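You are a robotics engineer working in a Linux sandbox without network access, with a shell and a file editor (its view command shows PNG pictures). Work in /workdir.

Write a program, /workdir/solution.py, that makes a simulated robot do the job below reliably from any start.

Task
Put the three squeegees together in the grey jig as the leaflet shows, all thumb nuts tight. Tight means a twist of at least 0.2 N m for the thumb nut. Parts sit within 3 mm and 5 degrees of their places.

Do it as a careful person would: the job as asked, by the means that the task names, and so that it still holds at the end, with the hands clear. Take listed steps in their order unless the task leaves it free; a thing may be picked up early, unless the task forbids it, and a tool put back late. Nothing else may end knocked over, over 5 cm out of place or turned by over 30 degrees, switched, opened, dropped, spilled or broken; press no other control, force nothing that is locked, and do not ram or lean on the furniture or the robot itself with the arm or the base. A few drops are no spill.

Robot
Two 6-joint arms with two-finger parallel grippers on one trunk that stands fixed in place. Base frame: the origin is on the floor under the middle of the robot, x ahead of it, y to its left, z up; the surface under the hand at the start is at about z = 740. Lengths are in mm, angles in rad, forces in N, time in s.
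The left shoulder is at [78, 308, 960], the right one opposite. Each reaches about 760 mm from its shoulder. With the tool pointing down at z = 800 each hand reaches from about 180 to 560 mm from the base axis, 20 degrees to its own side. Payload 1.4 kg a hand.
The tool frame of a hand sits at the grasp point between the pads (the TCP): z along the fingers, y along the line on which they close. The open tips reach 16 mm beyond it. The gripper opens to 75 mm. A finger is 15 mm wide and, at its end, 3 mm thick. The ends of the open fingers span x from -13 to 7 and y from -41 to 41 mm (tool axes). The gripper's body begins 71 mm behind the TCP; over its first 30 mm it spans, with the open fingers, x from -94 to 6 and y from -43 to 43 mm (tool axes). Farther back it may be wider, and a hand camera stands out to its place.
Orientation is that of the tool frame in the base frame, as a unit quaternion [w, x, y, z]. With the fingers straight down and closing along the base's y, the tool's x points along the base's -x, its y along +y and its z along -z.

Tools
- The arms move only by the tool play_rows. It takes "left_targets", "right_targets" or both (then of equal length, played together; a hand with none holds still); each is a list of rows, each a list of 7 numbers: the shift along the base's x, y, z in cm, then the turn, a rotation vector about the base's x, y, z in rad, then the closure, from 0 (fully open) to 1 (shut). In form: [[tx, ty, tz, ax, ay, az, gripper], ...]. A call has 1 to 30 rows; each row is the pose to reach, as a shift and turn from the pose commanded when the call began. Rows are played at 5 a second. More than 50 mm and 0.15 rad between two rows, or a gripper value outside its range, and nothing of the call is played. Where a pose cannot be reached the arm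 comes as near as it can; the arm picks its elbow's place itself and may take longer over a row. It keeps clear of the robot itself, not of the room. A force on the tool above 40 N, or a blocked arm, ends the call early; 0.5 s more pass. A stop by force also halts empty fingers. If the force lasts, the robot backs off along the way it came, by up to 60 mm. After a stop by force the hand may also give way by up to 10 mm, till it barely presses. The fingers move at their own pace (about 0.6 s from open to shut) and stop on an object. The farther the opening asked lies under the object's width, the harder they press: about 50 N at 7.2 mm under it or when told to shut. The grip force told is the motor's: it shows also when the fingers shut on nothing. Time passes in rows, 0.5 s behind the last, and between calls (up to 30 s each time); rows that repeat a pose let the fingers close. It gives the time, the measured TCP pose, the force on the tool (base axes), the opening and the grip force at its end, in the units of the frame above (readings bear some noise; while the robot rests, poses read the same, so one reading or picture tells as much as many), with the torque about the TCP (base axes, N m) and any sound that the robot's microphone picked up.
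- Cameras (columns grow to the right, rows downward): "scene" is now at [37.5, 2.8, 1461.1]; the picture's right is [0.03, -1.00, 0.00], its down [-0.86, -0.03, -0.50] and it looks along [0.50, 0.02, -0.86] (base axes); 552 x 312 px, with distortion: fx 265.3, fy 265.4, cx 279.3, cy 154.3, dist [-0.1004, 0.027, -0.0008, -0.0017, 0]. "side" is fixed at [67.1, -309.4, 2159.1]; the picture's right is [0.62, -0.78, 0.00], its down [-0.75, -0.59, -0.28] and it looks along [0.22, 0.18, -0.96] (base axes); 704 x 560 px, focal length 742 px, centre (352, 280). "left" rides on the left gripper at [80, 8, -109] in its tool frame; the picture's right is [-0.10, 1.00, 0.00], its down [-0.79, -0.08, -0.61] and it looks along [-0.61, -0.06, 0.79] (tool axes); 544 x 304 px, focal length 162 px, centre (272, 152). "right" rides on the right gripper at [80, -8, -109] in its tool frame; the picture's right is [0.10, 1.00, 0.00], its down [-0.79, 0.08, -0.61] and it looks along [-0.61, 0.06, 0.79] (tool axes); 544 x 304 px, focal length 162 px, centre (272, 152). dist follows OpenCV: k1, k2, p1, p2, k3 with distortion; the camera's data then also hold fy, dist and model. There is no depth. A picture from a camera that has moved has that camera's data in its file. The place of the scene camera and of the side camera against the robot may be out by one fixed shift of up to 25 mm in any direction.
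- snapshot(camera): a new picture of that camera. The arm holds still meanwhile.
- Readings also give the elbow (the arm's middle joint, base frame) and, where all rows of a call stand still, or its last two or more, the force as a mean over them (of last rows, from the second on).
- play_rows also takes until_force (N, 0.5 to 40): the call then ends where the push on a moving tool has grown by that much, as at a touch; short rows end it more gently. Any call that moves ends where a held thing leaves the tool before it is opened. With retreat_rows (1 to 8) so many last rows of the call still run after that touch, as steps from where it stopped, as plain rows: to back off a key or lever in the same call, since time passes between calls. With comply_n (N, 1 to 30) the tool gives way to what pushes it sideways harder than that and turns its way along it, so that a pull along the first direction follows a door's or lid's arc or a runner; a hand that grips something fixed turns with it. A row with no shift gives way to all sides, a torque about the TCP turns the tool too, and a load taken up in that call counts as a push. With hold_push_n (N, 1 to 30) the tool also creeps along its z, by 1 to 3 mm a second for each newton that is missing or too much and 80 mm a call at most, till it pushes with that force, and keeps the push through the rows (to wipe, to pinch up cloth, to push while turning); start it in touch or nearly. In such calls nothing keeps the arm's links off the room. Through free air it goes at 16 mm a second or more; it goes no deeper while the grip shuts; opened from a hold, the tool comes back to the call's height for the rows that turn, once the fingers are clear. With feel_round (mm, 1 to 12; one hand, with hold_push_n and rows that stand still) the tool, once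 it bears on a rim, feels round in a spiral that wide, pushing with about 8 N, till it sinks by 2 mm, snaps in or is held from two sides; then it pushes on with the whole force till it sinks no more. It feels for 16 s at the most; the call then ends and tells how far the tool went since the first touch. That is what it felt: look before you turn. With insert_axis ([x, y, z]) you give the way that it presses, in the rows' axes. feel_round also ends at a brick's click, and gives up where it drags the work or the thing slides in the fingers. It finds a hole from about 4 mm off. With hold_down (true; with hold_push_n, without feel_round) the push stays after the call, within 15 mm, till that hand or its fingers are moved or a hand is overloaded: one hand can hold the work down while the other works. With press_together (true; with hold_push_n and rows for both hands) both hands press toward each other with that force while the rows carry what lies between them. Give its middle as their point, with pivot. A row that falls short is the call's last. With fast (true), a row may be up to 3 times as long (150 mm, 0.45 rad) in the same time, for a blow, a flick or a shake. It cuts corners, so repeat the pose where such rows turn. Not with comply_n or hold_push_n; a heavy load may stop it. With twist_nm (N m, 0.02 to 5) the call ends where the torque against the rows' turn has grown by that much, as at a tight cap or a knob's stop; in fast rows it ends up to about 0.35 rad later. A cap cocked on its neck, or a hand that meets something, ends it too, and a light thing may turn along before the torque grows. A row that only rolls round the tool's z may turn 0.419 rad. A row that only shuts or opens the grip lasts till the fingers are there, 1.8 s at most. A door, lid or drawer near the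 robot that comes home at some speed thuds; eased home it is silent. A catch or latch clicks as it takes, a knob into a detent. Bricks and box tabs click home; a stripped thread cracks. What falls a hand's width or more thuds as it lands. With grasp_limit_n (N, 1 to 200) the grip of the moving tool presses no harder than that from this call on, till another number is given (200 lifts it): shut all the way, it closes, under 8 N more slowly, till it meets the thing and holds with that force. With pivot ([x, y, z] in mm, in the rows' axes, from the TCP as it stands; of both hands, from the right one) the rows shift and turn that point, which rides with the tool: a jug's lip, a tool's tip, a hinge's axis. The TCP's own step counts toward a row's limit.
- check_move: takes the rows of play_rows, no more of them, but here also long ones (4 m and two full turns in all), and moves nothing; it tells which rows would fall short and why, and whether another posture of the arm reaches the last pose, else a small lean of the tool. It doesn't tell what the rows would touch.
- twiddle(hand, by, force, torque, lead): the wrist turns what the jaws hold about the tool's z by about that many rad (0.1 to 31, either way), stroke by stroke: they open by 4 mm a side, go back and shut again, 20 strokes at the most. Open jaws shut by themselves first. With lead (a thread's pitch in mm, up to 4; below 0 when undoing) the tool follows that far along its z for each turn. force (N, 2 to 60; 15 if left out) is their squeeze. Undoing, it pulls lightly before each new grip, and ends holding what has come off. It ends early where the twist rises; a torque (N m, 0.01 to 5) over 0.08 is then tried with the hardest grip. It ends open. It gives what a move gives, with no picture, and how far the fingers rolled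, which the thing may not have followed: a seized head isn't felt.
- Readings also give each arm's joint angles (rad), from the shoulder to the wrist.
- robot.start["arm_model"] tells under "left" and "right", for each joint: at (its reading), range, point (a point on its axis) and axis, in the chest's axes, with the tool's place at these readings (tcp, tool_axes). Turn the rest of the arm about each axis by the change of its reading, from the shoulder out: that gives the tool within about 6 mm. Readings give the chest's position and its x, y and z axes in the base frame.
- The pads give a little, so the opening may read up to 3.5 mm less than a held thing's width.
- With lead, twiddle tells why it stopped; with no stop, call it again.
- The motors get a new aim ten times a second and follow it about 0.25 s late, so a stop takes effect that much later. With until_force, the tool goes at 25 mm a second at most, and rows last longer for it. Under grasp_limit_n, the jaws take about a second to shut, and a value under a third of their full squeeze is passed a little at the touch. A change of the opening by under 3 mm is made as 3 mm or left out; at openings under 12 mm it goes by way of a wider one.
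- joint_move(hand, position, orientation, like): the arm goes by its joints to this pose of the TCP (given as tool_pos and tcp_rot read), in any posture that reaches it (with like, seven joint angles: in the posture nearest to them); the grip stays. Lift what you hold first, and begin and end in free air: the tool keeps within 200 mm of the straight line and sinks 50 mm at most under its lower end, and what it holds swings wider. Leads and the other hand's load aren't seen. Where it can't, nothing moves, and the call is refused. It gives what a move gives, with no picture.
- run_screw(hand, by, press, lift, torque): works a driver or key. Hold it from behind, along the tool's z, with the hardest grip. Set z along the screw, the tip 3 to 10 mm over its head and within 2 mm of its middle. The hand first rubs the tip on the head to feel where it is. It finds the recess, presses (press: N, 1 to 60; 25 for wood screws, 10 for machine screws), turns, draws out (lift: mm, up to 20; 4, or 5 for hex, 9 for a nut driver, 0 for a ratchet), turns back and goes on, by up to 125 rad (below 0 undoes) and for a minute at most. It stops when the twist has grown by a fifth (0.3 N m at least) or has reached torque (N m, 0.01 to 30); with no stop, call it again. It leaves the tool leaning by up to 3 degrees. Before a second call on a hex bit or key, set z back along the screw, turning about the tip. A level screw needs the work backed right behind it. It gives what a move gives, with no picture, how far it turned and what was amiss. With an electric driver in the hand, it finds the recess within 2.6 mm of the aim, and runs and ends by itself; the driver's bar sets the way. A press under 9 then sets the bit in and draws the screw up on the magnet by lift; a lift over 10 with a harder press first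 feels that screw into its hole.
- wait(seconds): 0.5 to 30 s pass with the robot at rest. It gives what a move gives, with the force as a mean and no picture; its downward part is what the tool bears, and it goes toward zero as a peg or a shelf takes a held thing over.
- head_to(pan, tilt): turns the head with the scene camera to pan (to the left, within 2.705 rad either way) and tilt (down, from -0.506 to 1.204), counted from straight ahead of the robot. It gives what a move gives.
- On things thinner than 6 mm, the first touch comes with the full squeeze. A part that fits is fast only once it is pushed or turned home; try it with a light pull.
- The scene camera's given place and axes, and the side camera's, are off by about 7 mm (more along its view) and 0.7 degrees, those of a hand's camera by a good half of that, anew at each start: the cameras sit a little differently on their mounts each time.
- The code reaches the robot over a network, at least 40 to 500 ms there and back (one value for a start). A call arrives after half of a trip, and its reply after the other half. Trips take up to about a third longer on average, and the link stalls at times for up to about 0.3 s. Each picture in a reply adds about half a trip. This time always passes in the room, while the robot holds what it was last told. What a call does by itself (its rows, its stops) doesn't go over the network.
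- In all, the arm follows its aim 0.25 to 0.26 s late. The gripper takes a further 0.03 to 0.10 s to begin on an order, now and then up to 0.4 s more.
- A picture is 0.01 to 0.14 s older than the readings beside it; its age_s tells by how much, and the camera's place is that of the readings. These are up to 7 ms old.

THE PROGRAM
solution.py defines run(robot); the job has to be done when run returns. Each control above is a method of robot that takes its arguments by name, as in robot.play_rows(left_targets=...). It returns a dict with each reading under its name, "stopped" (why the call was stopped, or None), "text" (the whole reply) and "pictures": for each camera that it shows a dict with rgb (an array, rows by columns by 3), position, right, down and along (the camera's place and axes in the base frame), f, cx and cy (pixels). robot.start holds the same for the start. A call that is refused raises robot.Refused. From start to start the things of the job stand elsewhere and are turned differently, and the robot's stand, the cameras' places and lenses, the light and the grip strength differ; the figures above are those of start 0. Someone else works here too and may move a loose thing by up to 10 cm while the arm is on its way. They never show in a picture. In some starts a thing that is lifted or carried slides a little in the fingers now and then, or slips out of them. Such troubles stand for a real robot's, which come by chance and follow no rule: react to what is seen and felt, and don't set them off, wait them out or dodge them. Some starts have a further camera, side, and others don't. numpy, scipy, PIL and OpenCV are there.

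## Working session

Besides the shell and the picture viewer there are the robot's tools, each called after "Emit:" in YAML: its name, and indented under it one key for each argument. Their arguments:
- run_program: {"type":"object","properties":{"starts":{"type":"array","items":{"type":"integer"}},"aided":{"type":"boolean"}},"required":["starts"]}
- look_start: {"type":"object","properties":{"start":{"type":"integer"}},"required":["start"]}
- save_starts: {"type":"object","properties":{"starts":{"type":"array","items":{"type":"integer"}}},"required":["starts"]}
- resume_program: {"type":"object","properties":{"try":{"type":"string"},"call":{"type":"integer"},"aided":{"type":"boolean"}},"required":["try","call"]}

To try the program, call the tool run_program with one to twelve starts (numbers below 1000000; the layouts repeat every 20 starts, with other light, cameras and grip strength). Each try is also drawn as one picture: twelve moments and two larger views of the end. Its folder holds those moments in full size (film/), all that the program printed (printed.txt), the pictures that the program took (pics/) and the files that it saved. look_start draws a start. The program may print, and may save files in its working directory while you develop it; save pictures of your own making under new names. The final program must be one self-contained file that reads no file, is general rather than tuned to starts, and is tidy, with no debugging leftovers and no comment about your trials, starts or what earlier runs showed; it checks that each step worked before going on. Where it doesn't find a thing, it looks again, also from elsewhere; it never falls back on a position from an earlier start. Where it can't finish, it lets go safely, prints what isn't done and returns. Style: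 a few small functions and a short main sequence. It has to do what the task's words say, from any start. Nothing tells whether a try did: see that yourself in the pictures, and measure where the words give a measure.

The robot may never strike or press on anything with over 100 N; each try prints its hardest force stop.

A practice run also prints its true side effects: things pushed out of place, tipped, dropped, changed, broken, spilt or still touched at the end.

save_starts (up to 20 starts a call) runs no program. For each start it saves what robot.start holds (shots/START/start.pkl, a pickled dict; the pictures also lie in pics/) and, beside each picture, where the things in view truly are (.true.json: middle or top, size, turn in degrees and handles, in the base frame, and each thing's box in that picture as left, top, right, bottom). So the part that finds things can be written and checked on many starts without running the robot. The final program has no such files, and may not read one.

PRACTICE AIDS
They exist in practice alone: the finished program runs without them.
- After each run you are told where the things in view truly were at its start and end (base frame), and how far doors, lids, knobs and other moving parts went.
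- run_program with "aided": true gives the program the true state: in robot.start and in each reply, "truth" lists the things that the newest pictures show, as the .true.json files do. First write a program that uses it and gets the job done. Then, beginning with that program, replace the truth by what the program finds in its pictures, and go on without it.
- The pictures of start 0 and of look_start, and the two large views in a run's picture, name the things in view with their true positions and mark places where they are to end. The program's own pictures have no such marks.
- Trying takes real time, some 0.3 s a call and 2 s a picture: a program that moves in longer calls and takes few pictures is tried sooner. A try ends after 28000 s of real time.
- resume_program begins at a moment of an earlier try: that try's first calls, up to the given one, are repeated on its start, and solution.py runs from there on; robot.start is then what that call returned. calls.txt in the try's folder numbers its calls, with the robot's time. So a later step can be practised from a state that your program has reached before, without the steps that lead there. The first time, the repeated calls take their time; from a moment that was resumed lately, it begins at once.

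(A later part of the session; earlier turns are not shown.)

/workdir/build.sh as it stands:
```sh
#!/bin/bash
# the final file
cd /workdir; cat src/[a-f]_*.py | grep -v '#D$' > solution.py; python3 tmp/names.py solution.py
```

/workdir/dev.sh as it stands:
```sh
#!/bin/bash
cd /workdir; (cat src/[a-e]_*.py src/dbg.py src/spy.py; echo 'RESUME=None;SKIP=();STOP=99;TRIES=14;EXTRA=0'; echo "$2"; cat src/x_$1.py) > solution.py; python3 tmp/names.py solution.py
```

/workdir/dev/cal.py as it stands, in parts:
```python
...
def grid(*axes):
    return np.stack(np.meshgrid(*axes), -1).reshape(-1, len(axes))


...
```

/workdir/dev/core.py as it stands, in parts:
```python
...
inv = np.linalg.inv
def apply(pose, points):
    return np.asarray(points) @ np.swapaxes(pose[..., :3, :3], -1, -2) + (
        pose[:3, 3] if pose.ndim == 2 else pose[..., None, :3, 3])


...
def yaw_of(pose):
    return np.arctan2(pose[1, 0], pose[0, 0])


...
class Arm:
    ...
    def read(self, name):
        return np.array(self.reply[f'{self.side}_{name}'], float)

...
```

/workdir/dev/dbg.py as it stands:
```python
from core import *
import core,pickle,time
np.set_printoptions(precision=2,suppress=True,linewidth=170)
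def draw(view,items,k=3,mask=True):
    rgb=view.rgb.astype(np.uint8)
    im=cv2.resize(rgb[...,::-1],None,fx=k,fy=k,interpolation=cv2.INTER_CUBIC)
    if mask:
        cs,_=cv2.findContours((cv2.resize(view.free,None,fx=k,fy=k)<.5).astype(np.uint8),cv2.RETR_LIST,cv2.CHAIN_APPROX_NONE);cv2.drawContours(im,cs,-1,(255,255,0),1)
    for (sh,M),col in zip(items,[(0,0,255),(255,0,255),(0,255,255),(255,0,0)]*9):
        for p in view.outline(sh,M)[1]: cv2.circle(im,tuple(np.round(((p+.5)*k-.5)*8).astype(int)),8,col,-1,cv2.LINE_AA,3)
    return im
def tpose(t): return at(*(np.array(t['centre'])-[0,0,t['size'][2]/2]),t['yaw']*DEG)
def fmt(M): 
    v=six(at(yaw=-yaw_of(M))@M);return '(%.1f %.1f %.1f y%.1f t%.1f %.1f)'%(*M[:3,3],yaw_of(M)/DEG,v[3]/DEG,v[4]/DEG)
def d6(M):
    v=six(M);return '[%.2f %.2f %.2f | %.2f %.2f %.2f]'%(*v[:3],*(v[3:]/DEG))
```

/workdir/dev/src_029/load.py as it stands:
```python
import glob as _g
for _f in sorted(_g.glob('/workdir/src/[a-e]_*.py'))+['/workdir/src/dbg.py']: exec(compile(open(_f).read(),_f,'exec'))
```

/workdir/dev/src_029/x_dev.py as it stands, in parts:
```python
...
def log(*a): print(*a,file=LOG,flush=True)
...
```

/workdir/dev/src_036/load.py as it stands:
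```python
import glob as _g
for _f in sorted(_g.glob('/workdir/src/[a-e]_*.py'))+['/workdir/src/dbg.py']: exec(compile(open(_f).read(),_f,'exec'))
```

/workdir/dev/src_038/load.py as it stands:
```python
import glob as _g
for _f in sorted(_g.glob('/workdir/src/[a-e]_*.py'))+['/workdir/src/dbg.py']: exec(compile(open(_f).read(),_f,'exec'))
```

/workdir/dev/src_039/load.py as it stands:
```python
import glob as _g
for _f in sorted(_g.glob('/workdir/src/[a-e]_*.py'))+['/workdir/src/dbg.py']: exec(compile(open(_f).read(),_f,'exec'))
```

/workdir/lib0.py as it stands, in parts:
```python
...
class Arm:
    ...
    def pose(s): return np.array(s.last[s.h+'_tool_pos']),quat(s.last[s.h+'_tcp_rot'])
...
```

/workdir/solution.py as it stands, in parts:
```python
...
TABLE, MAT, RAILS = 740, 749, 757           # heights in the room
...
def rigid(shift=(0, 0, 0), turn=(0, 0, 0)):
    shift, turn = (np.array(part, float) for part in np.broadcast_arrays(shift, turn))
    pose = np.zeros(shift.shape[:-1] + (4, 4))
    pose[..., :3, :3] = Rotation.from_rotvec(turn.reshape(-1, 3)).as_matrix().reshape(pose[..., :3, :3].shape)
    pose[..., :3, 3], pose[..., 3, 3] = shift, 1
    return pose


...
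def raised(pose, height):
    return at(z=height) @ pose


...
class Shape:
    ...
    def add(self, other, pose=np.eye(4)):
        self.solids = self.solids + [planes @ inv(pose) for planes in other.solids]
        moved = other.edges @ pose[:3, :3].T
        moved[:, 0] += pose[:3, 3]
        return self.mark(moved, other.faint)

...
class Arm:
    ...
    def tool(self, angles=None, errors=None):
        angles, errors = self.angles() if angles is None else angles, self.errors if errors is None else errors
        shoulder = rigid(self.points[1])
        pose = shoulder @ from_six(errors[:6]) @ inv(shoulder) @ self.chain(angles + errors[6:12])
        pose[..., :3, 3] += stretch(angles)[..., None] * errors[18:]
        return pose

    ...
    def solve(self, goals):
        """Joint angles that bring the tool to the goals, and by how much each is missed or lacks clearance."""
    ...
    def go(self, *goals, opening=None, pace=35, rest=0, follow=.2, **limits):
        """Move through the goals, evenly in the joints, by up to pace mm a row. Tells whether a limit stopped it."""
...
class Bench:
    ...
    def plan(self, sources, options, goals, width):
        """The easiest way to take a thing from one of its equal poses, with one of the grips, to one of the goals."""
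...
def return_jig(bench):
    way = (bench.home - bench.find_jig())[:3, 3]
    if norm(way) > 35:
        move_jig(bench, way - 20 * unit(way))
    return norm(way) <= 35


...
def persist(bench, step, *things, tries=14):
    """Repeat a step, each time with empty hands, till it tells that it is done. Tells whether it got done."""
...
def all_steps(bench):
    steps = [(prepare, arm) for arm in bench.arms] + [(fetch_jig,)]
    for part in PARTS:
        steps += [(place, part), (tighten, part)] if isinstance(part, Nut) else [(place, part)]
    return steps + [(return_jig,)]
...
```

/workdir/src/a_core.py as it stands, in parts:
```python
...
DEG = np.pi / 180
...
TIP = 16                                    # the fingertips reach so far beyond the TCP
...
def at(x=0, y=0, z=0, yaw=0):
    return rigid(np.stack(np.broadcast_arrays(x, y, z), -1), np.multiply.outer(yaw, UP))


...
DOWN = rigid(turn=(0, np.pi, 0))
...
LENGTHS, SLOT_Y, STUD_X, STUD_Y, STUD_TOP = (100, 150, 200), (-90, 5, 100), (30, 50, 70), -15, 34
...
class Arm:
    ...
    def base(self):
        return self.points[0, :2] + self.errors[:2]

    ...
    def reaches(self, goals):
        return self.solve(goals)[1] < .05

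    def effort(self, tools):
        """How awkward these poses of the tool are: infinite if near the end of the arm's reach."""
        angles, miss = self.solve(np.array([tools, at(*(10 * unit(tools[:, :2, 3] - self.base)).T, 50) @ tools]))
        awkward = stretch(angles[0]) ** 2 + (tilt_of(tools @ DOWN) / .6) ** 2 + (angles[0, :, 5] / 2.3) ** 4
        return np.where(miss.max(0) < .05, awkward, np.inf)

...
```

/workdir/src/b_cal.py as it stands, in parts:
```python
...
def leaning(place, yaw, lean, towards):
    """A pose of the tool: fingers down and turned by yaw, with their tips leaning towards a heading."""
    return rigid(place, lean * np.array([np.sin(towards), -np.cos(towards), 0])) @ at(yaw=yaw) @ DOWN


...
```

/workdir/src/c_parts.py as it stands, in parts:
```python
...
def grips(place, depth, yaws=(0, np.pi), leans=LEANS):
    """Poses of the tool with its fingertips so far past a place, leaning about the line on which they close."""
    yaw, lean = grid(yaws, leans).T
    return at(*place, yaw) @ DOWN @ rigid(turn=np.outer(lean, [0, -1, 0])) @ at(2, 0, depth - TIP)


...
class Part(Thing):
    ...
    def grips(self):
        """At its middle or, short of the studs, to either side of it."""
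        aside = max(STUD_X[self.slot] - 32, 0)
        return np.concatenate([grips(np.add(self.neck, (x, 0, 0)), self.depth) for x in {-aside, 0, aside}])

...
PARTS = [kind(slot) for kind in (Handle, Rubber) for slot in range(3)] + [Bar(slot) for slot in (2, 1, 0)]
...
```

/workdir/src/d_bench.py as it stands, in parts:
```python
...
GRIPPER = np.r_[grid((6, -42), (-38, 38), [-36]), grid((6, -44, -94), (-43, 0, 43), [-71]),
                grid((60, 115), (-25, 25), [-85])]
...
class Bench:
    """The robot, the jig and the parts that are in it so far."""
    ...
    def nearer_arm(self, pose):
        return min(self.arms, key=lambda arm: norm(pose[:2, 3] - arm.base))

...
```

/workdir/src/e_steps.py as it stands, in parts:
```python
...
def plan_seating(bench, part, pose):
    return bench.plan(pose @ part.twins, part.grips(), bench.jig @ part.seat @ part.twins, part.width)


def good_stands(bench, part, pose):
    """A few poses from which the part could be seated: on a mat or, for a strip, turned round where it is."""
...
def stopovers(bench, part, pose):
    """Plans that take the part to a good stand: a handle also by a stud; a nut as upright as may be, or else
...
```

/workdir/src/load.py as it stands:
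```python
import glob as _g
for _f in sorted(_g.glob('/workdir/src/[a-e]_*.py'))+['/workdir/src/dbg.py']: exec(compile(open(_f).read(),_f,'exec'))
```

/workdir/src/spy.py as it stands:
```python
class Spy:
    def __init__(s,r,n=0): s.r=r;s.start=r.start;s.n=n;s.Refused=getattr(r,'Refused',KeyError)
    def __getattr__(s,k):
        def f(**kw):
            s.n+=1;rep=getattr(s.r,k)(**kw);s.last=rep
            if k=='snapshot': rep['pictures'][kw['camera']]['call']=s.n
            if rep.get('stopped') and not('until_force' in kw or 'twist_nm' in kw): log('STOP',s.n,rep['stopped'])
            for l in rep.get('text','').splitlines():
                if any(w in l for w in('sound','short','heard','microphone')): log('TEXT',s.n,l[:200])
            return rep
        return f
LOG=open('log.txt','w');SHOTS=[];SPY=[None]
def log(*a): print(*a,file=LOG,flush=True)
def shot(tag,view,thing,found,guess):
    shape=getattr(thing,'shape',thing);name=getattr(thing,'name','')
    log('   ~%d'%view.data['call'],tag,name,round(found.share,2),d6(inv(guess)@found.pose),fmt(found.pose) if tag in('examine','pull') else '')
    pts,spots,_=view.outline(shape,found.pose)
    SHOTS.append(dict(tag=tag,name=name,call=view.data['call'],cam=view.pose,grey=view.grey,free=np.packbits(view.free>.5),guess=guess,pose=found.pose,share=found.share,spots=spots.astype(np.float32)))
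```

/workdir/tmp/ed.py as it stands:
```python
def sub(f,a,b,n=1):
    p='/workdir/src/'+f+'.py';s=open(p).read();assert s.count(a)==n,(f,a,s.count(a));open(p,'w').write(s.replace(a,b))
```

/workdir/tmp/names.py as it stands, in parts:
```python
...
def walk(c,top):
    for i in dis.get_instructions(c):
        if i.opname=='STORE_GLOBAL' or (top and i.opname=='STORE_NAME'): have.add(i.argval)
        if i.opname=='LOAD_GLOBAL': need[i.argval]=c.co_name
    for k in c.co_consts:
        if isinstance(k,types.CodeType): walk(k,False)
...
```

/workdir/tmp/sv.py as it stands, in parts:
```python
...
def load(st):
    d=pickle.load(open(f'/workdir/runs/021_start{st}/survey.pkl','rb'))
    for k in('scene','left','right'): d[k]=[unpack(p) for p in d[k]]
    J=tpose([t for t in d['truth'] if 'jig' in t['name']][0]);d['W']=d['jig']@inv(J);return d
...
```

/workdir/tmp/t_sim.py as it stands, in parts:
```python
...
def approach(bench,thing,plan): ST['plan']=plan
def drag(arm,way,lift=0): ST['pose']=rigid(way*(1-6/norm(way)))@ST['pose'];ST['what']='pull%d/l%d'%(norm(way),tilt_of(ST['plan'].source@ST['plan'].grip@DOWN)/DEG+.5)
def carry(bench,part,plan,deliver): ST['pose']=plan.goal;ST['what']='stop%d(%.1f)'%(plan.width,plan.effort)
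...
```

View /workdir/runs/049_start718/film.png

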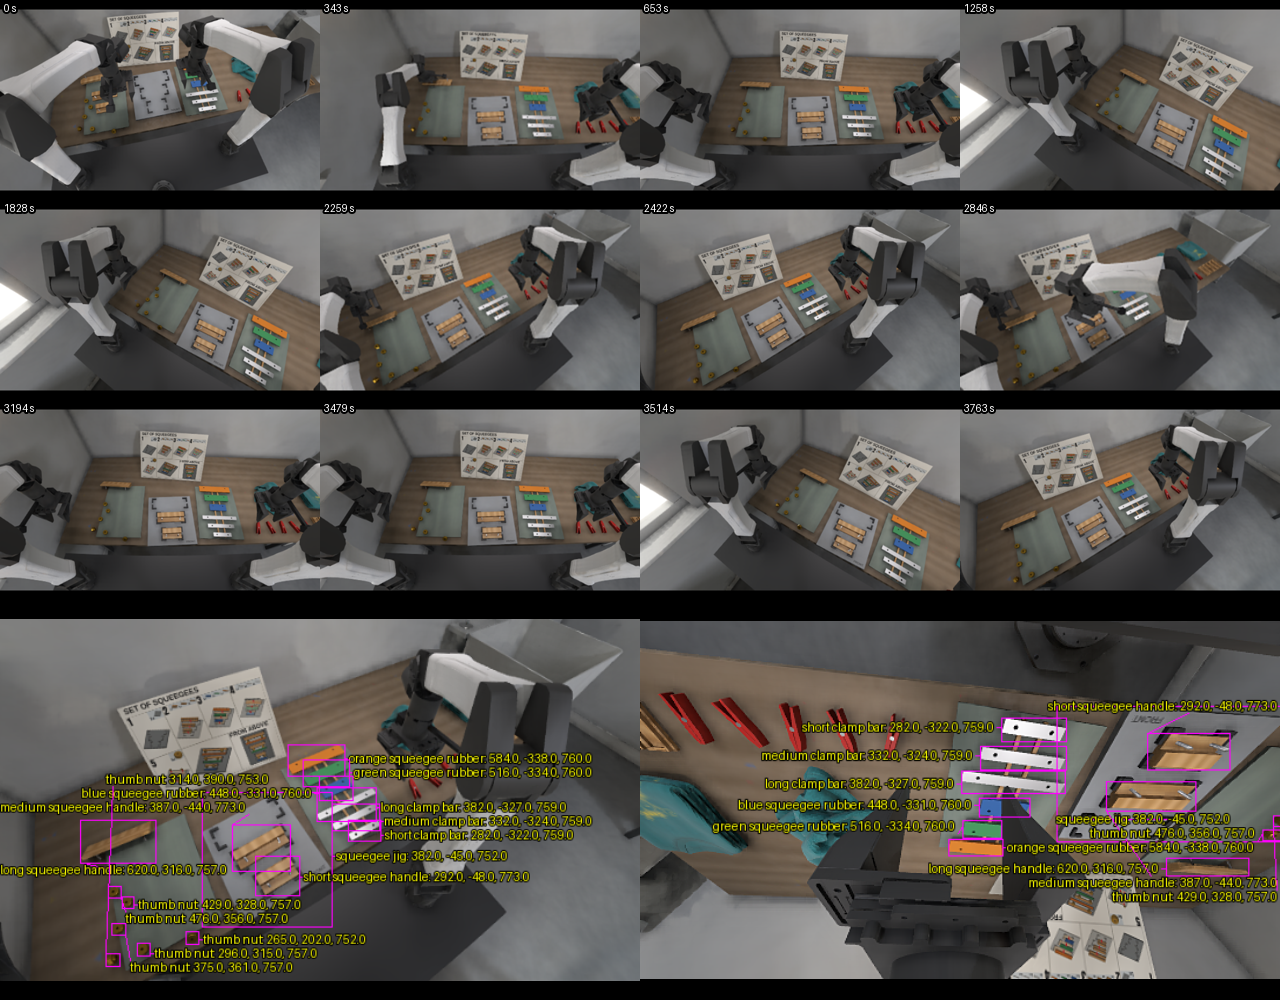

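```bash
cd /workdir; cat > tmp/t_drag.py <<'E'
import re,glob,collections,numpy as np
np.set_printoptions(precision=1,suppress=True,linewidth=170)
S=collections.defaultdict(list)
for f in sorted(glob.glob('runs/04[3-9]_*/log.txt'))+sorted(glob.glob('runs/05*/log.txt')):
    cur=[];name=''
    for l in open(f).read().split('\n')+['']:
        if l.startswith('== '): step=l.split()[1]
        if l.startswith(' plan'): name=step+' '+re.sub(r"(short|medium|long)( squeegee's \w+)? ",'',' '.join(re.split(r' (left|right) \d',l)[0].split()[1:]))
        if l.startswith('  drag'): cur.append([np.array(x.split(),float) for x in re.findall(r'\[(.*?)\]',l)])
        elif cur:
            a=np.array(cur);n=np.linalg.norm(a,axis=2);S[name].append((*n[:,1:].max(0),a[:,3,2].min(),len(a),f[5:17]));cur=[]
for k,v in S.items():
    a=np.array([x[:5] for x in v]);print(k,len(v))
    for i,t in enumerate(('error','force','lag','zlag')): print('   ',t,np.percentile(a[:,i],[0,50,90,97,100]),[x[5] for x in sorted(v,key=lambda x:-abs(x[i]))[:2]])
E
python3 tmp/t_drag.py
```

```text
fetch_jig jig 72
    error [4.  5.6 7.  8.3 8.8] ['046_start503', '044_start413']
    force [ 9.2 10.9 11.7 11.9 12.6] ['046_start508', '047_start617']
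    lag [ 5.2 16.3 19.  19.6 22.2] ['049_start705', '047_start616']
    zlag [1.  2.8 3.  3.  3.1] ['043_start303', '044_start402']
place rubber 70
    error [4.2 6.2 7.2 7.9 9.3] ['044_start415', '044_start415']
    force [3.9 5.3 8.6 9.4 9.6] ['044_start414', '049_start717']
    lag [ 9.1 14.9 32.5 34.7 37.6] ['044_start410', '044_start413']
    zlag [-20.3  -5.4  -3.   -2.8  -2.5] ['044_start413', '044_start410']
return_jig jig 38
    error [ 9.4 10.2 12.1 16.1 19.1] ['049_start707', '049_start705']
    force [13.4 14.9 15.7 16.9 18.3] ['049_start707', '049_start705']
    lag [26.  29.3 32.4 48.6 64.5] ['049_start705', '046_start505']
    zlag [1.  2.7 2.9 3.  3. ] ['049_start703', '047_start600']
place handle 19
    error [ 2.9  4.2  5.9 14.4 24.3] ['049_start718', '049_start703']
    force [ 3.   4.   6.3 13.4 20.5] ['049_start718', '049_start718']
    lag [ 5.7 11.9 24.8 57.  87.9] ['049_start718', '049_start718']
    zlag [-39.4  -6.1  -2.7  -1.4  -1.2] ['049_start718', '049_start718']
place nut 1
    error [3.2 3.2 3.2 3.2 3.2] ['046_start515']
    force [3.6 3.6 3.6 3.6 3.6] ['046_start515']
    lag [5.5 5.5 5.5 5.5 5.5] ['046_start515']
    zlag [-1.5 -1.5 -1.5 -1.5 -1.5] ['046_start515']
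```

```bash
cd /workdir; for r in 049_start705 049_start707 046_start505; do echo $r; awk '/== return_jig/{f=1} f' runs/$r/log.txt | grep -v "~\|settled" | cut -c1-130 | awk 'NR<6||NR%2==0' | head -22; done; echo; awk '/== place long rubber/{f=1} f' runs/044_start410/log.txt | grep "drag" | head -16 | awk 'NR%2==0'
```

```text
049_start705
== return_jig t 2732.4
jig (382.8 102.7 740.0 y85.6 t-0.1 -0.0) 0.78
 plan jig left 28 (269.0 220.1 772.9 y85.6 t-0.1 -0.0) (457.4 111.0 740.0 y85.6 t-0.1 -0.0) (343.6 228.4 772.9 y85.6 t-0.1 -0.0) 3
  lowered [-0.2 0.8 0.1 | 0.1 -0.0 -0.0] [0.3 0.6 1.1] False
  gripped 27.8
  drag [0. 0. 0.] [ 0.75  0.99 -1.71] [  1.8  -2.  -13.4] [-0.45 -0.59  1.04]
  drag [14.92  1.67 -0.  ] [-5.51  5.13 -1.57] [ -3.5   1.1 -11.1] [ 4.64 -4.95  2.5 ]
  drag [29.84  3.33 -0.  ] [-14.45   7.11  -2.46] [-7.   3.9 -9.1] [ 19.27 -12.23   6.4 ]
  drag [44.77  5.   -0.  ] [-6.69  1.74 -1.01] [ -5.6   3.2 -11.9] [ 30.98 -15.89   9.53]
  drag [59.69  6.67 -0.  ] [-3.54  1.61 -0.15] [ -6.4   3.8 -11.3] [ 34.99 -16.65  10.49]
  drag [74.61  8.33 -0.  ] [-7.89  2.   -0.36] [-12.    6.4  -5.4] [ 43.15 -19.2   12.7 ]
  drag [74.61  8.33 -0.  ] [-7.38  0.91 -0.32] [-11.5   7.2  -1.9] [ 51.79 -20.78  14.85]
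  drag [74.61  8.33 -0.  ] [-5.59  0.8  -0.21] [-14.5   9.   -0.5] [ 58.21 -22.03  16.88]
jig (432.0 100.5 740.0 y78.0 t-0.1 -0.0) 0.79
  lowered [1.6 1.0 0.1 | -0.0 0.1 0.1] [1.  0.7 0.7] False
  drag [0. 0. 0.] [-0.2   0.49 -4.78] [ -0.6   1.8 -10.8] [ 0.1  -0.26  2.87]
  drag [13.01  3.67  0.  ] [-7.64 -4.87 -2.22] [-5.4 -1.2 -9.8] [6.27 4.84 5.83]
  drag [26.02  7.34  0.  ] [-5.55 -3.13 -1.34] [ -5.7  -4.3 -11.4] [14.84  9.84  9.04]
  drag [26.02  7.34  0.  ] [-2.41  0.51 -1.99] [ -5.3  -2.9 -12.4] [19.34 11.18 11.47]
  drag [26.02  7.34  0.  ] [-1.6  -0.22  0.5 ] [ -6.3  -1.9 -12. ] [21.54 11.03 12.11]
jig (452.5 105.9 740.0 y79.0 t-0.1 -0.0) 0.8
049_start707
== return_jig t 3037.4
jig (390.0 14.2 740.0 y-92.1 t0.1 0.0) 0.78
 plan jig right 28 (279.6 76.5 772.9 y87.9 t-0.1 -0.0) (482.7 15.7 740.0 y-92.1 t0.1 0.0) (372.4 78.0 772.9 y87.9 t-0.1 -0.0) 1.46
  lowered [-0.5 0.9 1.1 | -0.0 -0.1 -0.0] [ 0.7  0.6 -0.5] False
  gripped 27.7
  drag [0. 0. 0.] [ 0.2  -0.27 -4.51] [-0.2 -0.2 -6.5] [-0.13  0.14  2.71]
  drag [15.45  0.24 -0.  ] [-7.73  3.09 -1.41] [-6.3 -0.2 -9.7] [ 7.6  -1.83  6.22]
  drag [30.91  0.49 -0.  ] [-12.73   5.06  -1.85] [-12.7   5.2  -4. ] [20.42 -8.82 10.02]
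  drag [46.36  0.73 -0.  ] [ 7.77 -7.47  0.57] [ -8.4   0.3 -12.5] [26.44 -7.72 11.82]
  drag [61.82  0.97 -0.  ] [-1.24 -0.65  0.03] [ -8.5  -1.7 -11.5] [25.14 -5.49 11.35]
  drag [77.27  1.22 -0.  ] [-1.39 -2.22  0.71] [ -8.1  -1.  -10.2] [28.4  -4.18 11.39]
  drag [92.73  1.46 -0.  ] [-4.45 -2.27  0.68] [ -9.2  -0.2 -10.5] [32.27 -2.38 11.4 ]
  drag [92.73  1.46 -0.  ] [-3.36 -1.84  0.87] [-11.1   1.1  -7.4] [35.98 -0.36 10.56]
  drag [92.73  1.46 -0.  ] [-3.08 -1.97  0.8 ] [-7.6  4.9 -1. ] [39.56  1.86  9.9 ]
jig (470.2 7.9 740.0 y-96.1 t0.0 0.0) 0.78
046_start505
== return_jig t 2308.9
jig (361.1 111.1 740.0 y84.9 t-0.1 0.0) 0.79
 plan jig left 28 (248.8 230.0 772.9 y84.9 t-0.1 0.0) (434.4 119.6 740.0 y84.9 t-0.1 0.0) (322.1 238.5 772.9 y84.9 t-0.1 0.0) 3.21
  lowered [-0.8 -0.6 -0.0 | -0.1 -0.0 -0.2] [-1.2  0.3 -0.3] False
  gripped 27.6
  drag [0. 0. 0.] [ 1.25  0.72 -2.33] [  2.   -2.  -12.3] [-0.76 -0.43  1.41]
  drag [14.67  1.7   0.  ] [-5.49  4.33 -1.58] [ -0.4  -1.2 -11.3] [ 4.06 -4.41  3.26]
  drag [29.34  3.4   0.  ] [-12.     7.58  -1.69] [ -5.4   3.9 -11. ] [ 16.46 -12.38   6.34]
  drag [44.01  5.1   0.  ] [-7.23  2.89 -1.35] [ -6.8   4.8 -10. ] [ 27.51 -16.42   9.53]
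  drag [58.68  6.8   0.  ] [-6.52  1.44 -0.72] [ -6.9   4.2 -12.4] [ 34.26 -17.29  11.34]
  drag [73.35  8.5   0.  ] [-3.8   2.09 -0.25] [ -6.7   5.  -12. ] [ 39.58 -19.78  13.1 ]
  drag [73.35  8.5   0.  ] [-1.    1.74 -0.43] [ -6.6   6.1 -11.7] [ 40.71 -21.83  14.08]
  drag [73.35  8.5   0.  ] [-0.39  1.58 -0.28] [-5.   7.5 -3.3] [ 40.9  -23.74  14.8 ]
jig (414.0 110.2 740.0 y76.8 t-0.0 0.0) 0.76
  lowered [-0.0 0.3 -0.1 | -0.0 -0.0 0.2] [0.5 0.4 0.4] False
  drag [0. 0. 0.] [ 0.    0.27 -4.39] [ 1.5 -0.2 -8.6] [-0.01 -0.14  2.64]
  drag [14.09  4.08  0.  ] [-8.77 -3.91 -1.85] [ -7.1  -2.1 -10.4] [7.29 3.59 5.96]
  drag [21.13  6.13  0.  ] [-7.64 -4.2  -1.09] [-6.9 -3.  -9.8] [16.42  8.83  8.25]
  drag [21.13  6.13  0.  ] [-2.66 -0.97  0.06] [ -4.4  -3.1 -12.1] [20.34  8.9  10.36]
== return_jig t 2379.9
== withdraw t 2384.6

  drag [-7.27  0.07  0.  ] [ 0.28 -0.46 -1.51] [2.9 0.1 0.1] [-0.17  0.28  0.84]
  drag [-21.82   0.22   0.  ] [ 3.95 -0.32  2.3 ] [2.2 0.5 2. ] [-3.94  0.44 -1.23]
  drag [-36.36   0.37   0.  ] [4.56 0.22 3.48] [ 1.1 -0.3  0.9] [-9.07  0.13 -5.1 ]
  drag [-50.91   0.52   0.  ] [6.19 0.24 3.88] [2.4 0.1 4.3] [-15.73  -0.14  -9.7 ]
  drag [-65.45   0.67   0.  ] [4.65 0.16 3.23] [ 3.8 -0.4  4.5] [-21.75  -0.61 -13.44]
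  drag [-80.     0.82  -0.  ] [ 3.69 -0.02  2.42] [ 4.7 -0.9  3.9] [-25.99  -0.77 -16.29]
  drag [-80.     0.82  -0.  ] [2.3  0.08 1.91] [2.  0.1 8.3] [-29.52  -0.84 -18.33]
  drag [-80.     0.82  -0.  ] [1.3  0.19 1.7 ] [ 0.9 -1.1  8.5] [-31.7   -1.07 -20.11]
```

```bash
cd /workdir; cat >> tmp/t_drag.py <<'E'
print('lead')
S=collections.defaultdict(list)
for f in sorted(glob.glob('runs/04[3-9]_*/log.txt'))+sorted(glob.glob('runs/05*/log.txt')):
    cur=[]
    for l in open(f).read().split('\n')+['']:
        if l.startswith('  drag'): cur.append([np.array(x.split(),float) for x in re.findall(r'\[(.*?)\]',l)])
        elif cur:
            a=np.array(cur);n=np.linalg.norm(a[:,3]-a[:,1],axis=1);k=(n>42).argmax();S[step].append((n.max(),(f[5:17],int(np.linalg.norm(a[k,0])),int(np.linalg.norm(a[-1,0]))) if n.max()>42 else None));cur=[]
        if l.startswith('== '): step=l.split()[1]
for k,v in S.items(): print(k,len(v),np.percentile([x[0] for x in v],[50,90,97,100]),[x[1] for x in v if x[1]])
E
python3 tmp/t_drag.py | sed -n '/lead/,$p'; grep -c RAILS src/[a-f]_*.py; cat tmp/names.py; python3 -m pyflakes --version
```

```text
lead
fetch_jig 72 [17.6 20.2 21.9 27.3] []
place 90 [ 18.   33.7  36.9 111.5] [('049_start718', 43, 72)]
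return_jig 38 [30.6 33.6 53.6 69.9] [('046_start505', 59, 73), ('049_start705', 37, 75), ('049_start707', 38, 92)]
src/a_core.py:1
src/b_cal.py:0
src/c_parts.py:0
src/d_bench.py:0
src/e_steps.py:0
src/f_main.py:0
import ast,builtins,dis,sys,types
code=compile(open(sys.argv[1]).read(),'s','exec');have=set(dir(builtins));need={}
def walk(c,top):
    for i in dis.get_instructions(c):
        if i.opname=='STORE_GLOBAL' or (top and i.opname=='STORE_NAME'): have.add(i.argval)
        if i.opname=='LOAD_GLOBAL': need[i.argval]=c.co_name
    for k in c.co_consts:
        if isinstance(k,types.CodeType): walk(k,False)
walk(code,True);bad={k:v for k,v in need.items() if k not in have}
print('UNDEFINED',bad) if bad else print('names ok')
python3.13: No module named pyflakes
```

```bash
cd /workdir/tmp; cat > e1.py <<'E'
from ed import sub
sub('a_core','TABLE, MAT, RAILS = 740, 749, 757           # heights in the room','TABLE, MAT = 740, 749                       # heights in the room')
sub('e_steps','''def drag(arm, way, lift=0):
    """Take the fingers, and what they hold or hook, along a shift. The joints' give is made up for."""
    start, lag = raised(arm.tool(), lift), 0
    for shift in np.linspace(0, way, int(norm(way) / 8) + 2).tolist() + [way] * 4:
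        wanted = arm.solve(rigid(shift) @ start)[0]
''','''def drag(arm, way, give, lift=0):
    """Take the fingers, and what they hold or hook, along a shift. The joints' give is made up for, up to so many mm;
    beyond that the thing is stuck, and is left there."""
    start, lag = raised(arm.tool(), lift), 0
    for shift in np.linspace(0, way, int(norm(way) / 8) + 2).tolist() + [way] * 4:
        wanted = arm.solve(rigid(shift) @ start)[0]
        if norm((arm.tool(wanted + lag) - arm.tool())[:3, 3]) > give or norm(arm.read('contact_force')) > 25:
            log('  stuck') #D
            break
''')
sub('e_steps','''        if norm(arm.read('contact_force')) > 25:
            break
    arm.go(raised(arm.tool(), -lift)''','''    arm.go(raised(arm.tool(), -lift)''')
sub('e_steps','drag(plan.arm, way, 6)','drag(plan.arm, way, 65, lift=6)')
sub('e_steps','    drag(plan.arm, way)\n','    drag(plan.arm, way, 43)\n')
sub('e_steps','''def return_jig(bench):
''','''def return_jig(bench):
    if bench.home is None:
        return True
''')
sub('e_steps','    return steps + [(return_jig,)]\n','    return steps\n')
sub('f_main','''    persist(bench, withdraw)
''','''    steps += [(step,) for step in (return_jig, withdraw) if not persist(bench, step)]
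''')
sub('x_dev','enumerate(all_steps(b))','enumerate(all_steps(b)+[(return_jig,)])')
E
python3 e1.py; cd ..; echo 'RAILS=757' >> src/dbg.py; sed -i 's/def drag(arm,way,lift=0)/def drag(arm,way,give,lift=0)/' tmp/t_sim.py; ./build.sh; cat > tmp/unused.py <<'E'
import ast,re,sys
s=open('/workdir/solution.py').read();t=ast.parse(s);names=set()
for n in ast.walk(t):
    if isinstance(n,(ast.FunctionDef,ast.ClassDef)): names.add(n.name)
    if isinstance(n,ast.Name) and isinstance(n.ctx,ast.Store): names.add(n.id)
    if isinstance(n,ast.Attribute) and isinstance(n.ctx,ast.Store): names.add(n.attr)
    if isinstance(n,ast.arg): names.add(n.arg)
    if isinstance(n,ast.alias): names.add(n.asname or n.name)
used={n.id for n in ast.walk(t) if isinstance(n,ast.Name) and isinstance(n.ctx,ast.Load)}|{n.attr for n in ast.walk(t) if isinstance(n,ast.Attribute) and isinstance(n.ctx,ast.Load)}
print('unused',sorted(names-used),'lines',s.count('\n'),'long',[(i+1,len(l)) for i,l in enumerate(s.split('\n')) if len(l)>125])
E
python3 tmp/unused.py; sed -n '/^HAND = /,/^class Arm/p' solution.py
```

```text
names ok
unused ['FLAT', '_', 'run'] lines 1355 long [(328, 129), (330, 127), (943, 133), (1193, 132)]
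HAND = np.array([(x, side * y, z) for side in (-1, 1) for x, y, z in (
    (-7, 10, 0), (-18, 25, -33), (-9, 29, -55), (-79, 28, -60), (-70, 35, -130), (-44, 0, -240), (85, 4, -122), (38, 0, -70))])
BEAM, BALL_RADIUS, COLUMN_RADIUS = (160, 431, 856), 30, 56


def stretch(angles):
    """0 while the elbow is well bent, growing to about 1 as it straightens and the readings stray."""
    return np.maximum(0, .96 - angles[..., 2]) / .4


class Arm:
```

```bash
cd /workdir/tmp; cat > e1.py <<'E'
from ed import sub
sub('b_cal','''LOOSE = (30, 30, 30, .2, .2, .2)            # spreads of a pose: in any way, or for a thing that lies flat
FLAT = (20, 20, 3, .01, .01, .3)
''','''LOOSE = (30, 30, 30, .2, .2, .2)            # the spread of a pose that is hardly known
''')
sub('a_core','''# A hand with its wrist, its camera and that one's view, as balls; the front, half width and top of the beam that bears the arms.
HAND = np.array([(x, side * y, z) for side in (-1, 1) for x, y, z in (
    (-7, 10, 0), (-18, 25, -33), (-9, 29, -55), (-79, 28, -60), (-70, 35, -130), (-44, 0, -240), (85, 4, -122), (38, 0, -70))])
BEAM, BALL_RADIUS, COLUMN_RADIUS = (160, 431, 856), 30, 56
''','''# A hand with its wrist, its camera and that one's view, as balls.
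HAND = np.array([(x, side * y, z) for side in (-1, 1) for x, y, z in (
    (-7, 10, 0), (-18, 25, -33), (-9, 29, -55), (-79, 28, -60),
    (-70, 35, -130), (-44, 0, -240), (85, 4, -122), (38, 0, -70))])
BALL_RADIUS, COLUMN_RADIUS = 30, 56
BEAM = 160, 431, 856                        # the front, half width and top of the beam that bears the arms
''')
sub('d_bench','''        points = apply(inv(self.jig) @ tools, np.r_[sides, sides * [1, -1, 1]] + np.repeat([[0, .5, 0], [0, -.5, 0]], 10, 0) * width)
''','''        finger = sides + (0, width / 2, 0)
        points = apply(inv(self.jig) @ tools, np.r_[finger, finger * [1, -1, 1]])
''')
sub('e_steps','''    plans = sorted(plans, key=lambda plan: (bench.nearer_arm(plan.source) is not arm, plan.effort + norm(plan.source - pose) / 300))
''','''    plans = sorted(plans, key=lambda plan: (bench.nearer_arm(plan.source) is not arm,
                                            plan.effort + norm(plan.source - pose) / 300))
''')
E
python3 e1.py; cd ..; echo 'FLAT=(20,20,3,.01,.01,.3)' >> src/dbg.py; ./build.sh; python3 tmp/unused.py; timeout 300 python3 tmp/t_sim.py 5 11 18; ./dev.sh dev; cp -r src dev/src_050
```

```text
names ok
unused ['_', 'run'] lines 1358 long []
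5 355 lh:stop6(2.8)>0.1l sr:stop42(0.4)>2.5r mr:pull55/l15>0.9r lr:pull80/l25>0.4r 3s
11 375 lh:pull80/l35>stop6(2.8)>0.2l mr:1.5r lr:pull80/l25>1.5r lb:1.9r 3s
18 375 lh:stop6(3.3)>1.8l lr:pull65/l15>0.3r 2s
names ok
```

```bash
cd /workdir; cat > tmp/t_far.py <<'E'
exec(open('/workdir/tmp/rv.py').read())
st=pickle.load(open('runs/049_start718/state_164.pkl','rb'))
class R: start=st['start']
b=Bench(R);b.jig=st['jig'];b.fitted=[PARTS[i] for i in st['fitted']]
for a,s,w in zip(b.arms,st['arms'],st['walls']): a.errors=s[0];a.wall=w
arm=b.arms[0];print(arm.base)
for lean in (30,35,40,45):
  for z in (757,764):
    d=np.arange(560,680,2.);T=np.array([leaning([arm.base[0]+x,arm.base[1],z],0,lean*DEG,0)@at(2,0,-TIP) for x in d])
    f=lambda ok:d[ok].max() if ok.any() else 0
    print(lean,z,'now',f(np.isfinite(arm.effort(T))),'bench',f(np.isfinite(b.effort(arm,T))),'+30',f(arm.reaches(raised(T,30))),'+0',f(arm.reaches(T)),'cam z',apply(T[0],GRIPPER)[:,2].min().round())
E
python3 tmp/t_far.py
```

```text
[ 45.48 293.98]
30 757 now 606.0 bench 606.0 +30 620.0 +0 624.0 cam z 786.0
30 764 now 606.0 bench 606.0 +30 620.0 +0 622.0 cam z 793.0
35 757 now 630.0 bench 630.0 +30 642.0 +0 644.0 cam z 773.0
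35 764 now 628.0 bench 628.0 +30 642.0 +0 644.0 cam z 780.0
40 757 now 650.0 bench 0 +30 662.0 +0 664.0 cam z 759.0
40 764 now 650.0 bench 650.0 +30 662.0 +0 664.0 cam z 766.0
45 757 now 672.0 bench 0 +30 678.0 +0 678.0 cam z 746.0
45 764 now 670.0 bench 0 +30 678.0 +0 678.0 cam z 753.0
```

```bash
cd /workdir; cat > tmp/t_far2.py <<'E'
exec(open('/workdir/tmp/rv.py').read())
st=pickle.load(open('runs/049_start718/state_164.pkl','rb'))
class R: start=st['start']
b=Bench(R);b.jig=st['jig'];b.fitted=[PARTS[i] for i in st['fitted']];b.overview=lambda:None
for a,s,w in zip(b.arms,st['arms'],st['walls']): a.errors=s[0];a.wall=w
def free_places(view,part,yaw): return at(*grid([470,495,520,545],[215,245]).T,MAT,yaw)
p=PARTS[2];pose=at(643.8,313.8,743.6,86.8*DEG)
P=free_places(0,p,yaw_of(b.jig))
for s in np.r_[P,P@at(yaw=np.pi)]:
    pl=plan_seating(b,p,s);print(fmt(s),pl and round(pl.effort,2),end=' | ')
S=good_stands(b,p,pose);print();print([fmt(s) for s in S])
studs=np.concatenate([grips((side * STUD_X[p.slot], STUD_Y, 24), 7, (-np.pi / 2, np.pi / 2)) for side in (-1, 1)])
e=b.effort(b.arms[0],pose@studs);e2=b.arms[0].effort(pose@studs)
for g,a,c in zip(studs,e,e2):
    if c<np.inf: print(fmt(pose@g@DOWN),a,c,apply(inv(b.jig)@pose@g,GRIPPER)[:,2].min(),b.effort(b.arms[0],S@g))
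E
python3 tmp/t_far2.py; grep -h "plan long handle" runs/04[3-9]_start?18/log.txt runs/04[3-9]_start?07/log.txt runs/04[3-9]_start?17/log.txt runs/04[3-9]_start?11/log.txt
```

```text
(470.0 215.0 749.0 y-88.2 t0.0 0.0) 1.45 | (470.0 245.0 749.0 y-88.2 t0.0 0.0) 1.48 | (495.0 215.0 749.0 y-88.2 t0.0 0.0) 1.45 | (495.0 245.0 749.0 y-88.2 t0.0 0.0) 1.48 | (520.0 215.0 749.0 y-88.2 t0.0 0.0) 1.45 | (520.0 245.0 749.0 y-88.2 t0.0 0.0) 1.48 | (545.0 215.0 749.0 y-88.2 t0.0 0.0) 1.53 | (545.0 245.0 749.0 y-88.2 t0.0 0.0) 1.57 | (470.0 215.0 749.0 y91.8 t0.0 0.0) 1.75 | (470.0 245.0 749.0 y91.8 t0.0 0.0) 1.69 | (495.0 215.0 749.0 y91.8 t0.0 0.0) 1.74 | (495.0 245.0 749.0 y91.8 t0.0 0.0) 1.68 | (520.0 215.0 749.0 y91.8 t0.0 0.0) 1.73 | (520.0 245.0 749.0 y91.8 t0.0 0.0) 1.67 | (545.0 215.0 749.0 y91.8 t0.0 0.0) 1.81 | (545.0 245.0 749.0 y91.8 t0.0 0.0) 1.66 | 
['(520.0 245.0 749.0 y-88.2 t0.0 0.0)', '(545.0 245.0 749.0 y-88.2 t0.0 0.0)', '(520.0 215.0 749.0 y-88.2 t0.0 0.0)']
(648.1 243.5 773.8 y-3.2 t-0.0 -35.0) 1.0381302539389479 1.0381302539389479 40.21194759764594 [inf inf inf]
 plan long handle left 0 (661.5 315.2 781.0 y92.6 t-20.0 -0.0) (565.6 311.1 750.2 y92.4 t11.2 -1.0) (581.6 311.6 781.0 y92.6 t-20.0 -0.0) 1.14
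 plan long handle left 30 (566.0 302.1 777.0 y92.5 t0.0 -25.0) (484.3 -27.2 756.0 y-88.5 t-0.0 0.0) (497.2 -21.0 780.2 y-88.5 t-0.0 -25.0) 1.61
 plan long handle left 0 (716.2 302.6 771.2 y-99.1 t40.0 -0.0) (629.5 316.4 745.4 y80.9 t0.0 0.0) (637.2 315.2 771.2 y-99.1 t40.0 -0.0) 3.33
 plan long handle left 0 (655.0 313.2 771.6 y86.8 t-25.0 -0.0) (563.9 318.3 743.6 y86.8 t0.0 0.0) (575.2 317.7 771.6 y86.8 t-25.0 -0.0) 1.49
 plan long handle left 6 (636.8 271.5 783.3 y-1.8 t0.0 -30.0) (517.0 294.0 749.0 y92.7 t0.0 0.0) (529.1 224.5 779.8 y2.7 t-0.0 -30.0) 3.27
 plan long handle left 30 (504.3 296.7 777.0 y-86.8 t-0.0 5.0) (485.5 -7.1 756.2 y-87.3 t0.1 -0.0) (498.5 -7.7 782.4 y92.7 t-0.1 5.0) 0.84
 plan long handle left 6 (640.7 300.7 783.5 y-2.6 t0.0 -30.0) (519.0 322.0 749.0 y88.2 t0.0 0.0) (525.5 251.8 779.8 y-1.8 t0.0 -30.0) 3.27
 plan long handle left 30 (508.6 326.6 778.2 y-93.5 t0.0 5.0) (489.8 11.4 756.1 y-91.8 t0.1 -0.0) (502.8 9.8 782.3 y88.2 t-0.1 5.0) 0.86
 plan long handle left 30 (637.7 354.0 776.0 y126.1 t-0.0 25.0) (535.0 294.0 749.0 y86.6 t0.0 0.0) (524.4 334.9 775.0 y86.6 t-0.0 25.0) 2.87
 plan long handle left 30 (638.4 356.0 777.3 y126.0 t-0.0 25.0) (535.0 294.0 749.0 y86.6 t0.0 0.0) (524.4 334.9 775.0 y86.6 t-0.0 25.0) 4.58
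 plan long handle left 30 (660.7 326.3 777.3 y124.4 t0.0 35.0) (535.0 294.0 749.0 y86.6 t0.0 0.0) (522.3 298.6 774.4 y86.6 t0.0 35.0) 3.55
 plan long handle left 30 (640.3 358.5 776.5 y123.0 t-0.0 35.0) (535.0 294.0 749.0 y86.6 t0.0 0.0) (524.5 336.5 774.4 y86.6 t-0.0 35.0) 6.72
 plan long handle left 0 (691.1 332.3 779.9 y116.7 t-25.0 -0.0) (608.0 291.3 750.9 y116.5 t4.9 -2.3) (619.7 296.4 779.9 y116.7 t-25.0 -0.0) 2.62
 plan long handle left 30 (599.8 289.8 775.4 y-59.4 t-0.0 -20.0) (509.0 294.0 749.0 y-93.4 t0.0 0.0) (521.7 288.1 773.7 y86.6 t-0.0 -20.0) 1.25
 plan long handle left 30 (524.4 296.1 774.8 y-93.7 t-0.0 -20.0) (480.0 -12.6 756.0 y-93.4 t0.0 0.0) (493.3 -8.3 780.8 y-93.4 t0.0 -20.0) 1.14
 plan long handle left 6 (648.8 368.1 783.4 y35.8 t0.0 -30.0) (537.0 270.0 749.0 y86.6 t0.0 0.0) (549.9 339.4 779.8 y-3.4 t0.0 -30.0) 3.36
 plan long handle left 30 (526.2 266.9 775.4 y87.2 t-0.0 -20.0) (487.9 -39.1 756.1 y-93.4 t0.0 -0.0) (501.1 -34.7 780.8 y-93.4 t0.0 -20.0) 1.1
 plan long handle left 6 (631.8 404.2 783.8 y37.3 t0.0 -30.0) (537.0 304.0 749.0 y88.7 t0.0 0.0) (547.4 373.8 779.8 y-1.3 t0.0 -30.0) 3.33
 plan long handle left 30 (526.5 300.5 776.2 y89.0 t-0.0 -20.0) (479.3 3.2 755.8 y-91.3 t-0.1 0.0) (492.5 8.0 780.5 y-91.3 t-0.1 -20.0) 1.09
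 plan long handle left 0 (665.8 490.6 777.6 y99.5 t-35.0 -0.0) (578.2 476.0 751.0 y99.5 t0.0 0.0) (586.9 477.4 777.6 y99.5 t-35.0 -0.0) 2.48
 plan long handle left 6 (613.7 409.0 781.6 y9.9 t-0.0 -25.0) (527.0 406.0 749.0 y87.6 t0.0 0.0) (533.4 335.7 780.3 y-2.4 t-0.0 -25.0) 2.94
 plan long handle left 30 (512.7 405.8 775.5 y87.9 t0.0 -0.0) (468.7 100.6 755.9 y-92.4 t-0.1 -0.1) (481.8 102.1 781.8 y-92.4 t-0.1 -0.1) 0.19
 plan long handle left 0 (691.8 491.8 780.2 y99.3 t-35.0 -0.0) (604.1 477.5 753.6 y99.3 t0.0 0.0) (612.8 478.9 780.2 y99.3 t-35.0 -0.0) 2.53
 plan long handle left 6 (640.0 413.4 783.6 y9.9 t-0.0 -30.0) (531.0 410.0 749.0 y87.4 t0.0 0.0) (536.6 339.7 779.8 y-2.6 t0.0 -30.0) 3.28
 plan long handle left 6 (620.5 388.2 784.6 y1.9 t-0.0 -25.0) (529.0 406.0 749.0 y87.4 t0.0 0.0) (535.2 335.6 780.3 y-2.6 t0.0 -25.0) 3.04
 plan long handle left 30 (517.4 407.1 777.6 y87.8 t0.0 -0.0) (487.5 101.3 756.1 y-92.6 t0.1 0.1) (500.5 102.7 782.2 y-92.6 t0.1 0.1) 0.18
```

```bash
cd /workdir/tmp; cat > e1.py <<'E'
from ed import sub
sub('e_steps','''"""A few poses from which the part could be seated: on a mat or, for a strip, turned round where it is."""''','''"""Poses from which the part could be seated, the best first: on a mat or, for a strip, turned round where it is."""''')
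sub('e_steps','for plan in plans[:3]]','for plan in plans]')
sub('e_steps','part.grips(), stands, part.width)','part.grips(), stands[:3], part.width)')
sub('e_steps','''        yield bench.plan(pose[None], np.concatenate(studs), stands, 6)
''','''        for goals in (stands[:3], stands):
            yield bench.plan(pose[None], np.concatenate(studs), goals, 6)
''')
E
python3 e1.py; cd ..; cat >> tmp/t_far2.py <<'E'
t0=time.time()
for pl in stopovers(b,p,pose): print(pl and (pl.width,pl.effort,fmt(pl.goal)),round(time.time()-t0,1))
E
python3 tmp/t_far2.py | tail -3;  timeout 500 python3 tmp/t_sim.py; ./dev.sh dev
```

```text
None 1.4
None 1.5
(6, np.float64(3.8247975324741605), '(545.0 245.0 749.0 y91.8 t0.0 0.0)') 1.5
0 375 lh:stop6(2.4)>1.5l lr:pull80/l25>0.3r 2s
1 375 lh:stop30(3.0)>0.3l lr:pull72/l15>0.8r 2s
2 375 lh:1.5l lr:1.5r 1s
3 375 lh:stop6(3.3)>0.4l lr:pull80/l25>1.5r lb:1.9r 2s
4 375 lh:stop6(2.8)>0.4l lr:pull80/l25>1.6r lb:2.0r 2s
5 355 lh:stop6(2.8)>0.1l sr:stop42(0.4)>2.5r mr:pull55/l15>0.9r lr:pull80/l25>0.4r 3s
6 375 lh:stop6(2.0)>0.8l lr:pull65/l15>0.3r 2s
7 375 mh:stop30(1.5)>0.2l lh:stop6(3.3)>0.8l lr:pull80/l25>0.4r 3s
8 375 lh:stop6(2.0)>1.5l lr:pull80/l15>0.3r 2s
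9 375 1s
10 375 lh:stop6(2.8)>0.4l mr:pull71/l15>0.2r lr:pull80/l30>pull64/l15>0.7r 3s
11 375 lh:pull80/l35>stop6(2.8)>0.2l mr:1.5r lr:pull80/l25>1.5r lb:1.9r 3s
12 375 lh:stop6(2.0)>0.4l lr:pull80/l20>1.5r lb:1.9r 2s
13 375 sh:stop30(0.2)>0.2l lh:stop6(2.5)>0.8l lr:pull80/l25>0.4r 2s
14 375 lh:stop6(2.8)>0.8l lr:pull80/l25>0.4r 2s
15 375 lh:stop6(2.4)>0.8l lr:pull80/l25>0.4r 2s
16 375 lh:stop6(2.8)>1.5l lr:pull80/l25>0.3r 2s
17 375 lh:stop6(3.3)>0.8l mr:pull62/l15>0.2r lr:pull80/l30>pull56/l10>0.4r 2s
18 375 lh:stop6(3.3)>1.8l lr:pull65/l15>0.3r 2s
19 375 lh:stop6(1.9)>1.5l lr:pull77/l15>0.3r 2s
names ok
```

```bash
cd /workdir; for r in 047_start611 047_start614 049_start715; do echo $r; grep -B8 -A7 "^STOP 22[67]" runs/$r/log.txt | grep "plan\|gripped\|STOP\|examine\|lowered"| cut -c1-170; done
```

```text
047_start611
  lowered [1.4 0.1 1.6 | -0.3 -0.0 0.0] [-0.7  0.6  0.8] False
  gripped 4.4
STOP 226 stopped in row 4 (left hand): the held thing left the tool; the commanded pose is now the measured one
   ~233 examine long handle 0.31 [24.2 -27.6 25.6 | -0.7 -14.2 -176.1] (559.6 432.9 774.6 y-89.3 t9.2 -0.7)
047_start614
   ~220 examine long handle 0.71 [-2.4 0.6 1.9 | 0.5 0.7 0.2] (489.7 330.4 750.9 y-92.0 t0.5 0.7)
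 plan long handle left 30 (502.8 334.4 776.1 y-92.0 t0.0 -15.0) (483.3 12.6 756.2 y-92.2 t0.1 0.0) (496.4 16.5 781.4 y-92.2 t0.1 -15.0) 0.88
  lowered [1.1 -0.8 1.2 | 0.0 0.3 0.1] [0.2 0.2 0.5] False
  gripped 29.2
STOP 227 stopped in row 3 (left hand): the held thing left the tool; the commanded pose is now the measured one
   ~236 examine long handle 0.75 [-0.3 -0.8 1.4 | 0.9 -0.8 -179.5] (488.7 329.6 750.4 y-92.5 t0.5 0.5)
 plan long handle left 30 (503.3 365.9 776.5 y87.5 t0.0 5.0) (483.3 12.5 756.2 y-92.2 t0.1 0.0) (497.7 48.9 782.3 y87.8 t-0.1 5.0) 1.71
049_start715
   ~214 examine long handle 0.78 [0.6 -2.1 4.6 | -0.9 0.6 178.2] (578.2 404.2 753.6 y-103.8 t0.4 0.6)
 plan long handle left 30 (591.1 402.2 779.7 y-103.8 t0.0 5.0) (399.0 326.0 749.0 y87.7 t0.0 0.0) (386.0 325.4 775.1 y87.7 t0.0 5.0) 0.65
  lowered [-0.4 -0.3 0.6 | 0.0 0.0 0.1] [-1.  -0.5 -0.7] False
  gripped 29.4
STOP 226 stopped in row 7 (left hand): the held thing left the tool; the commanded pose is now the measured one
   ~233 examine long handle 0.7 [0.8 10.3 2.3 | -0.1 -0.3 -3.1] (388.7 327.2 751.3 y84.7 t-0.1 -0.3)
 plan long handle left 30 (375.4 324.1 776.5 y84.7 t-0.0 -15.0) (483.4 3.5 756.2 y-92.3 t0.1 0.0) (496.6 7.3 781.4 y-92.3 t0.1 -15.0) 0.75
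```

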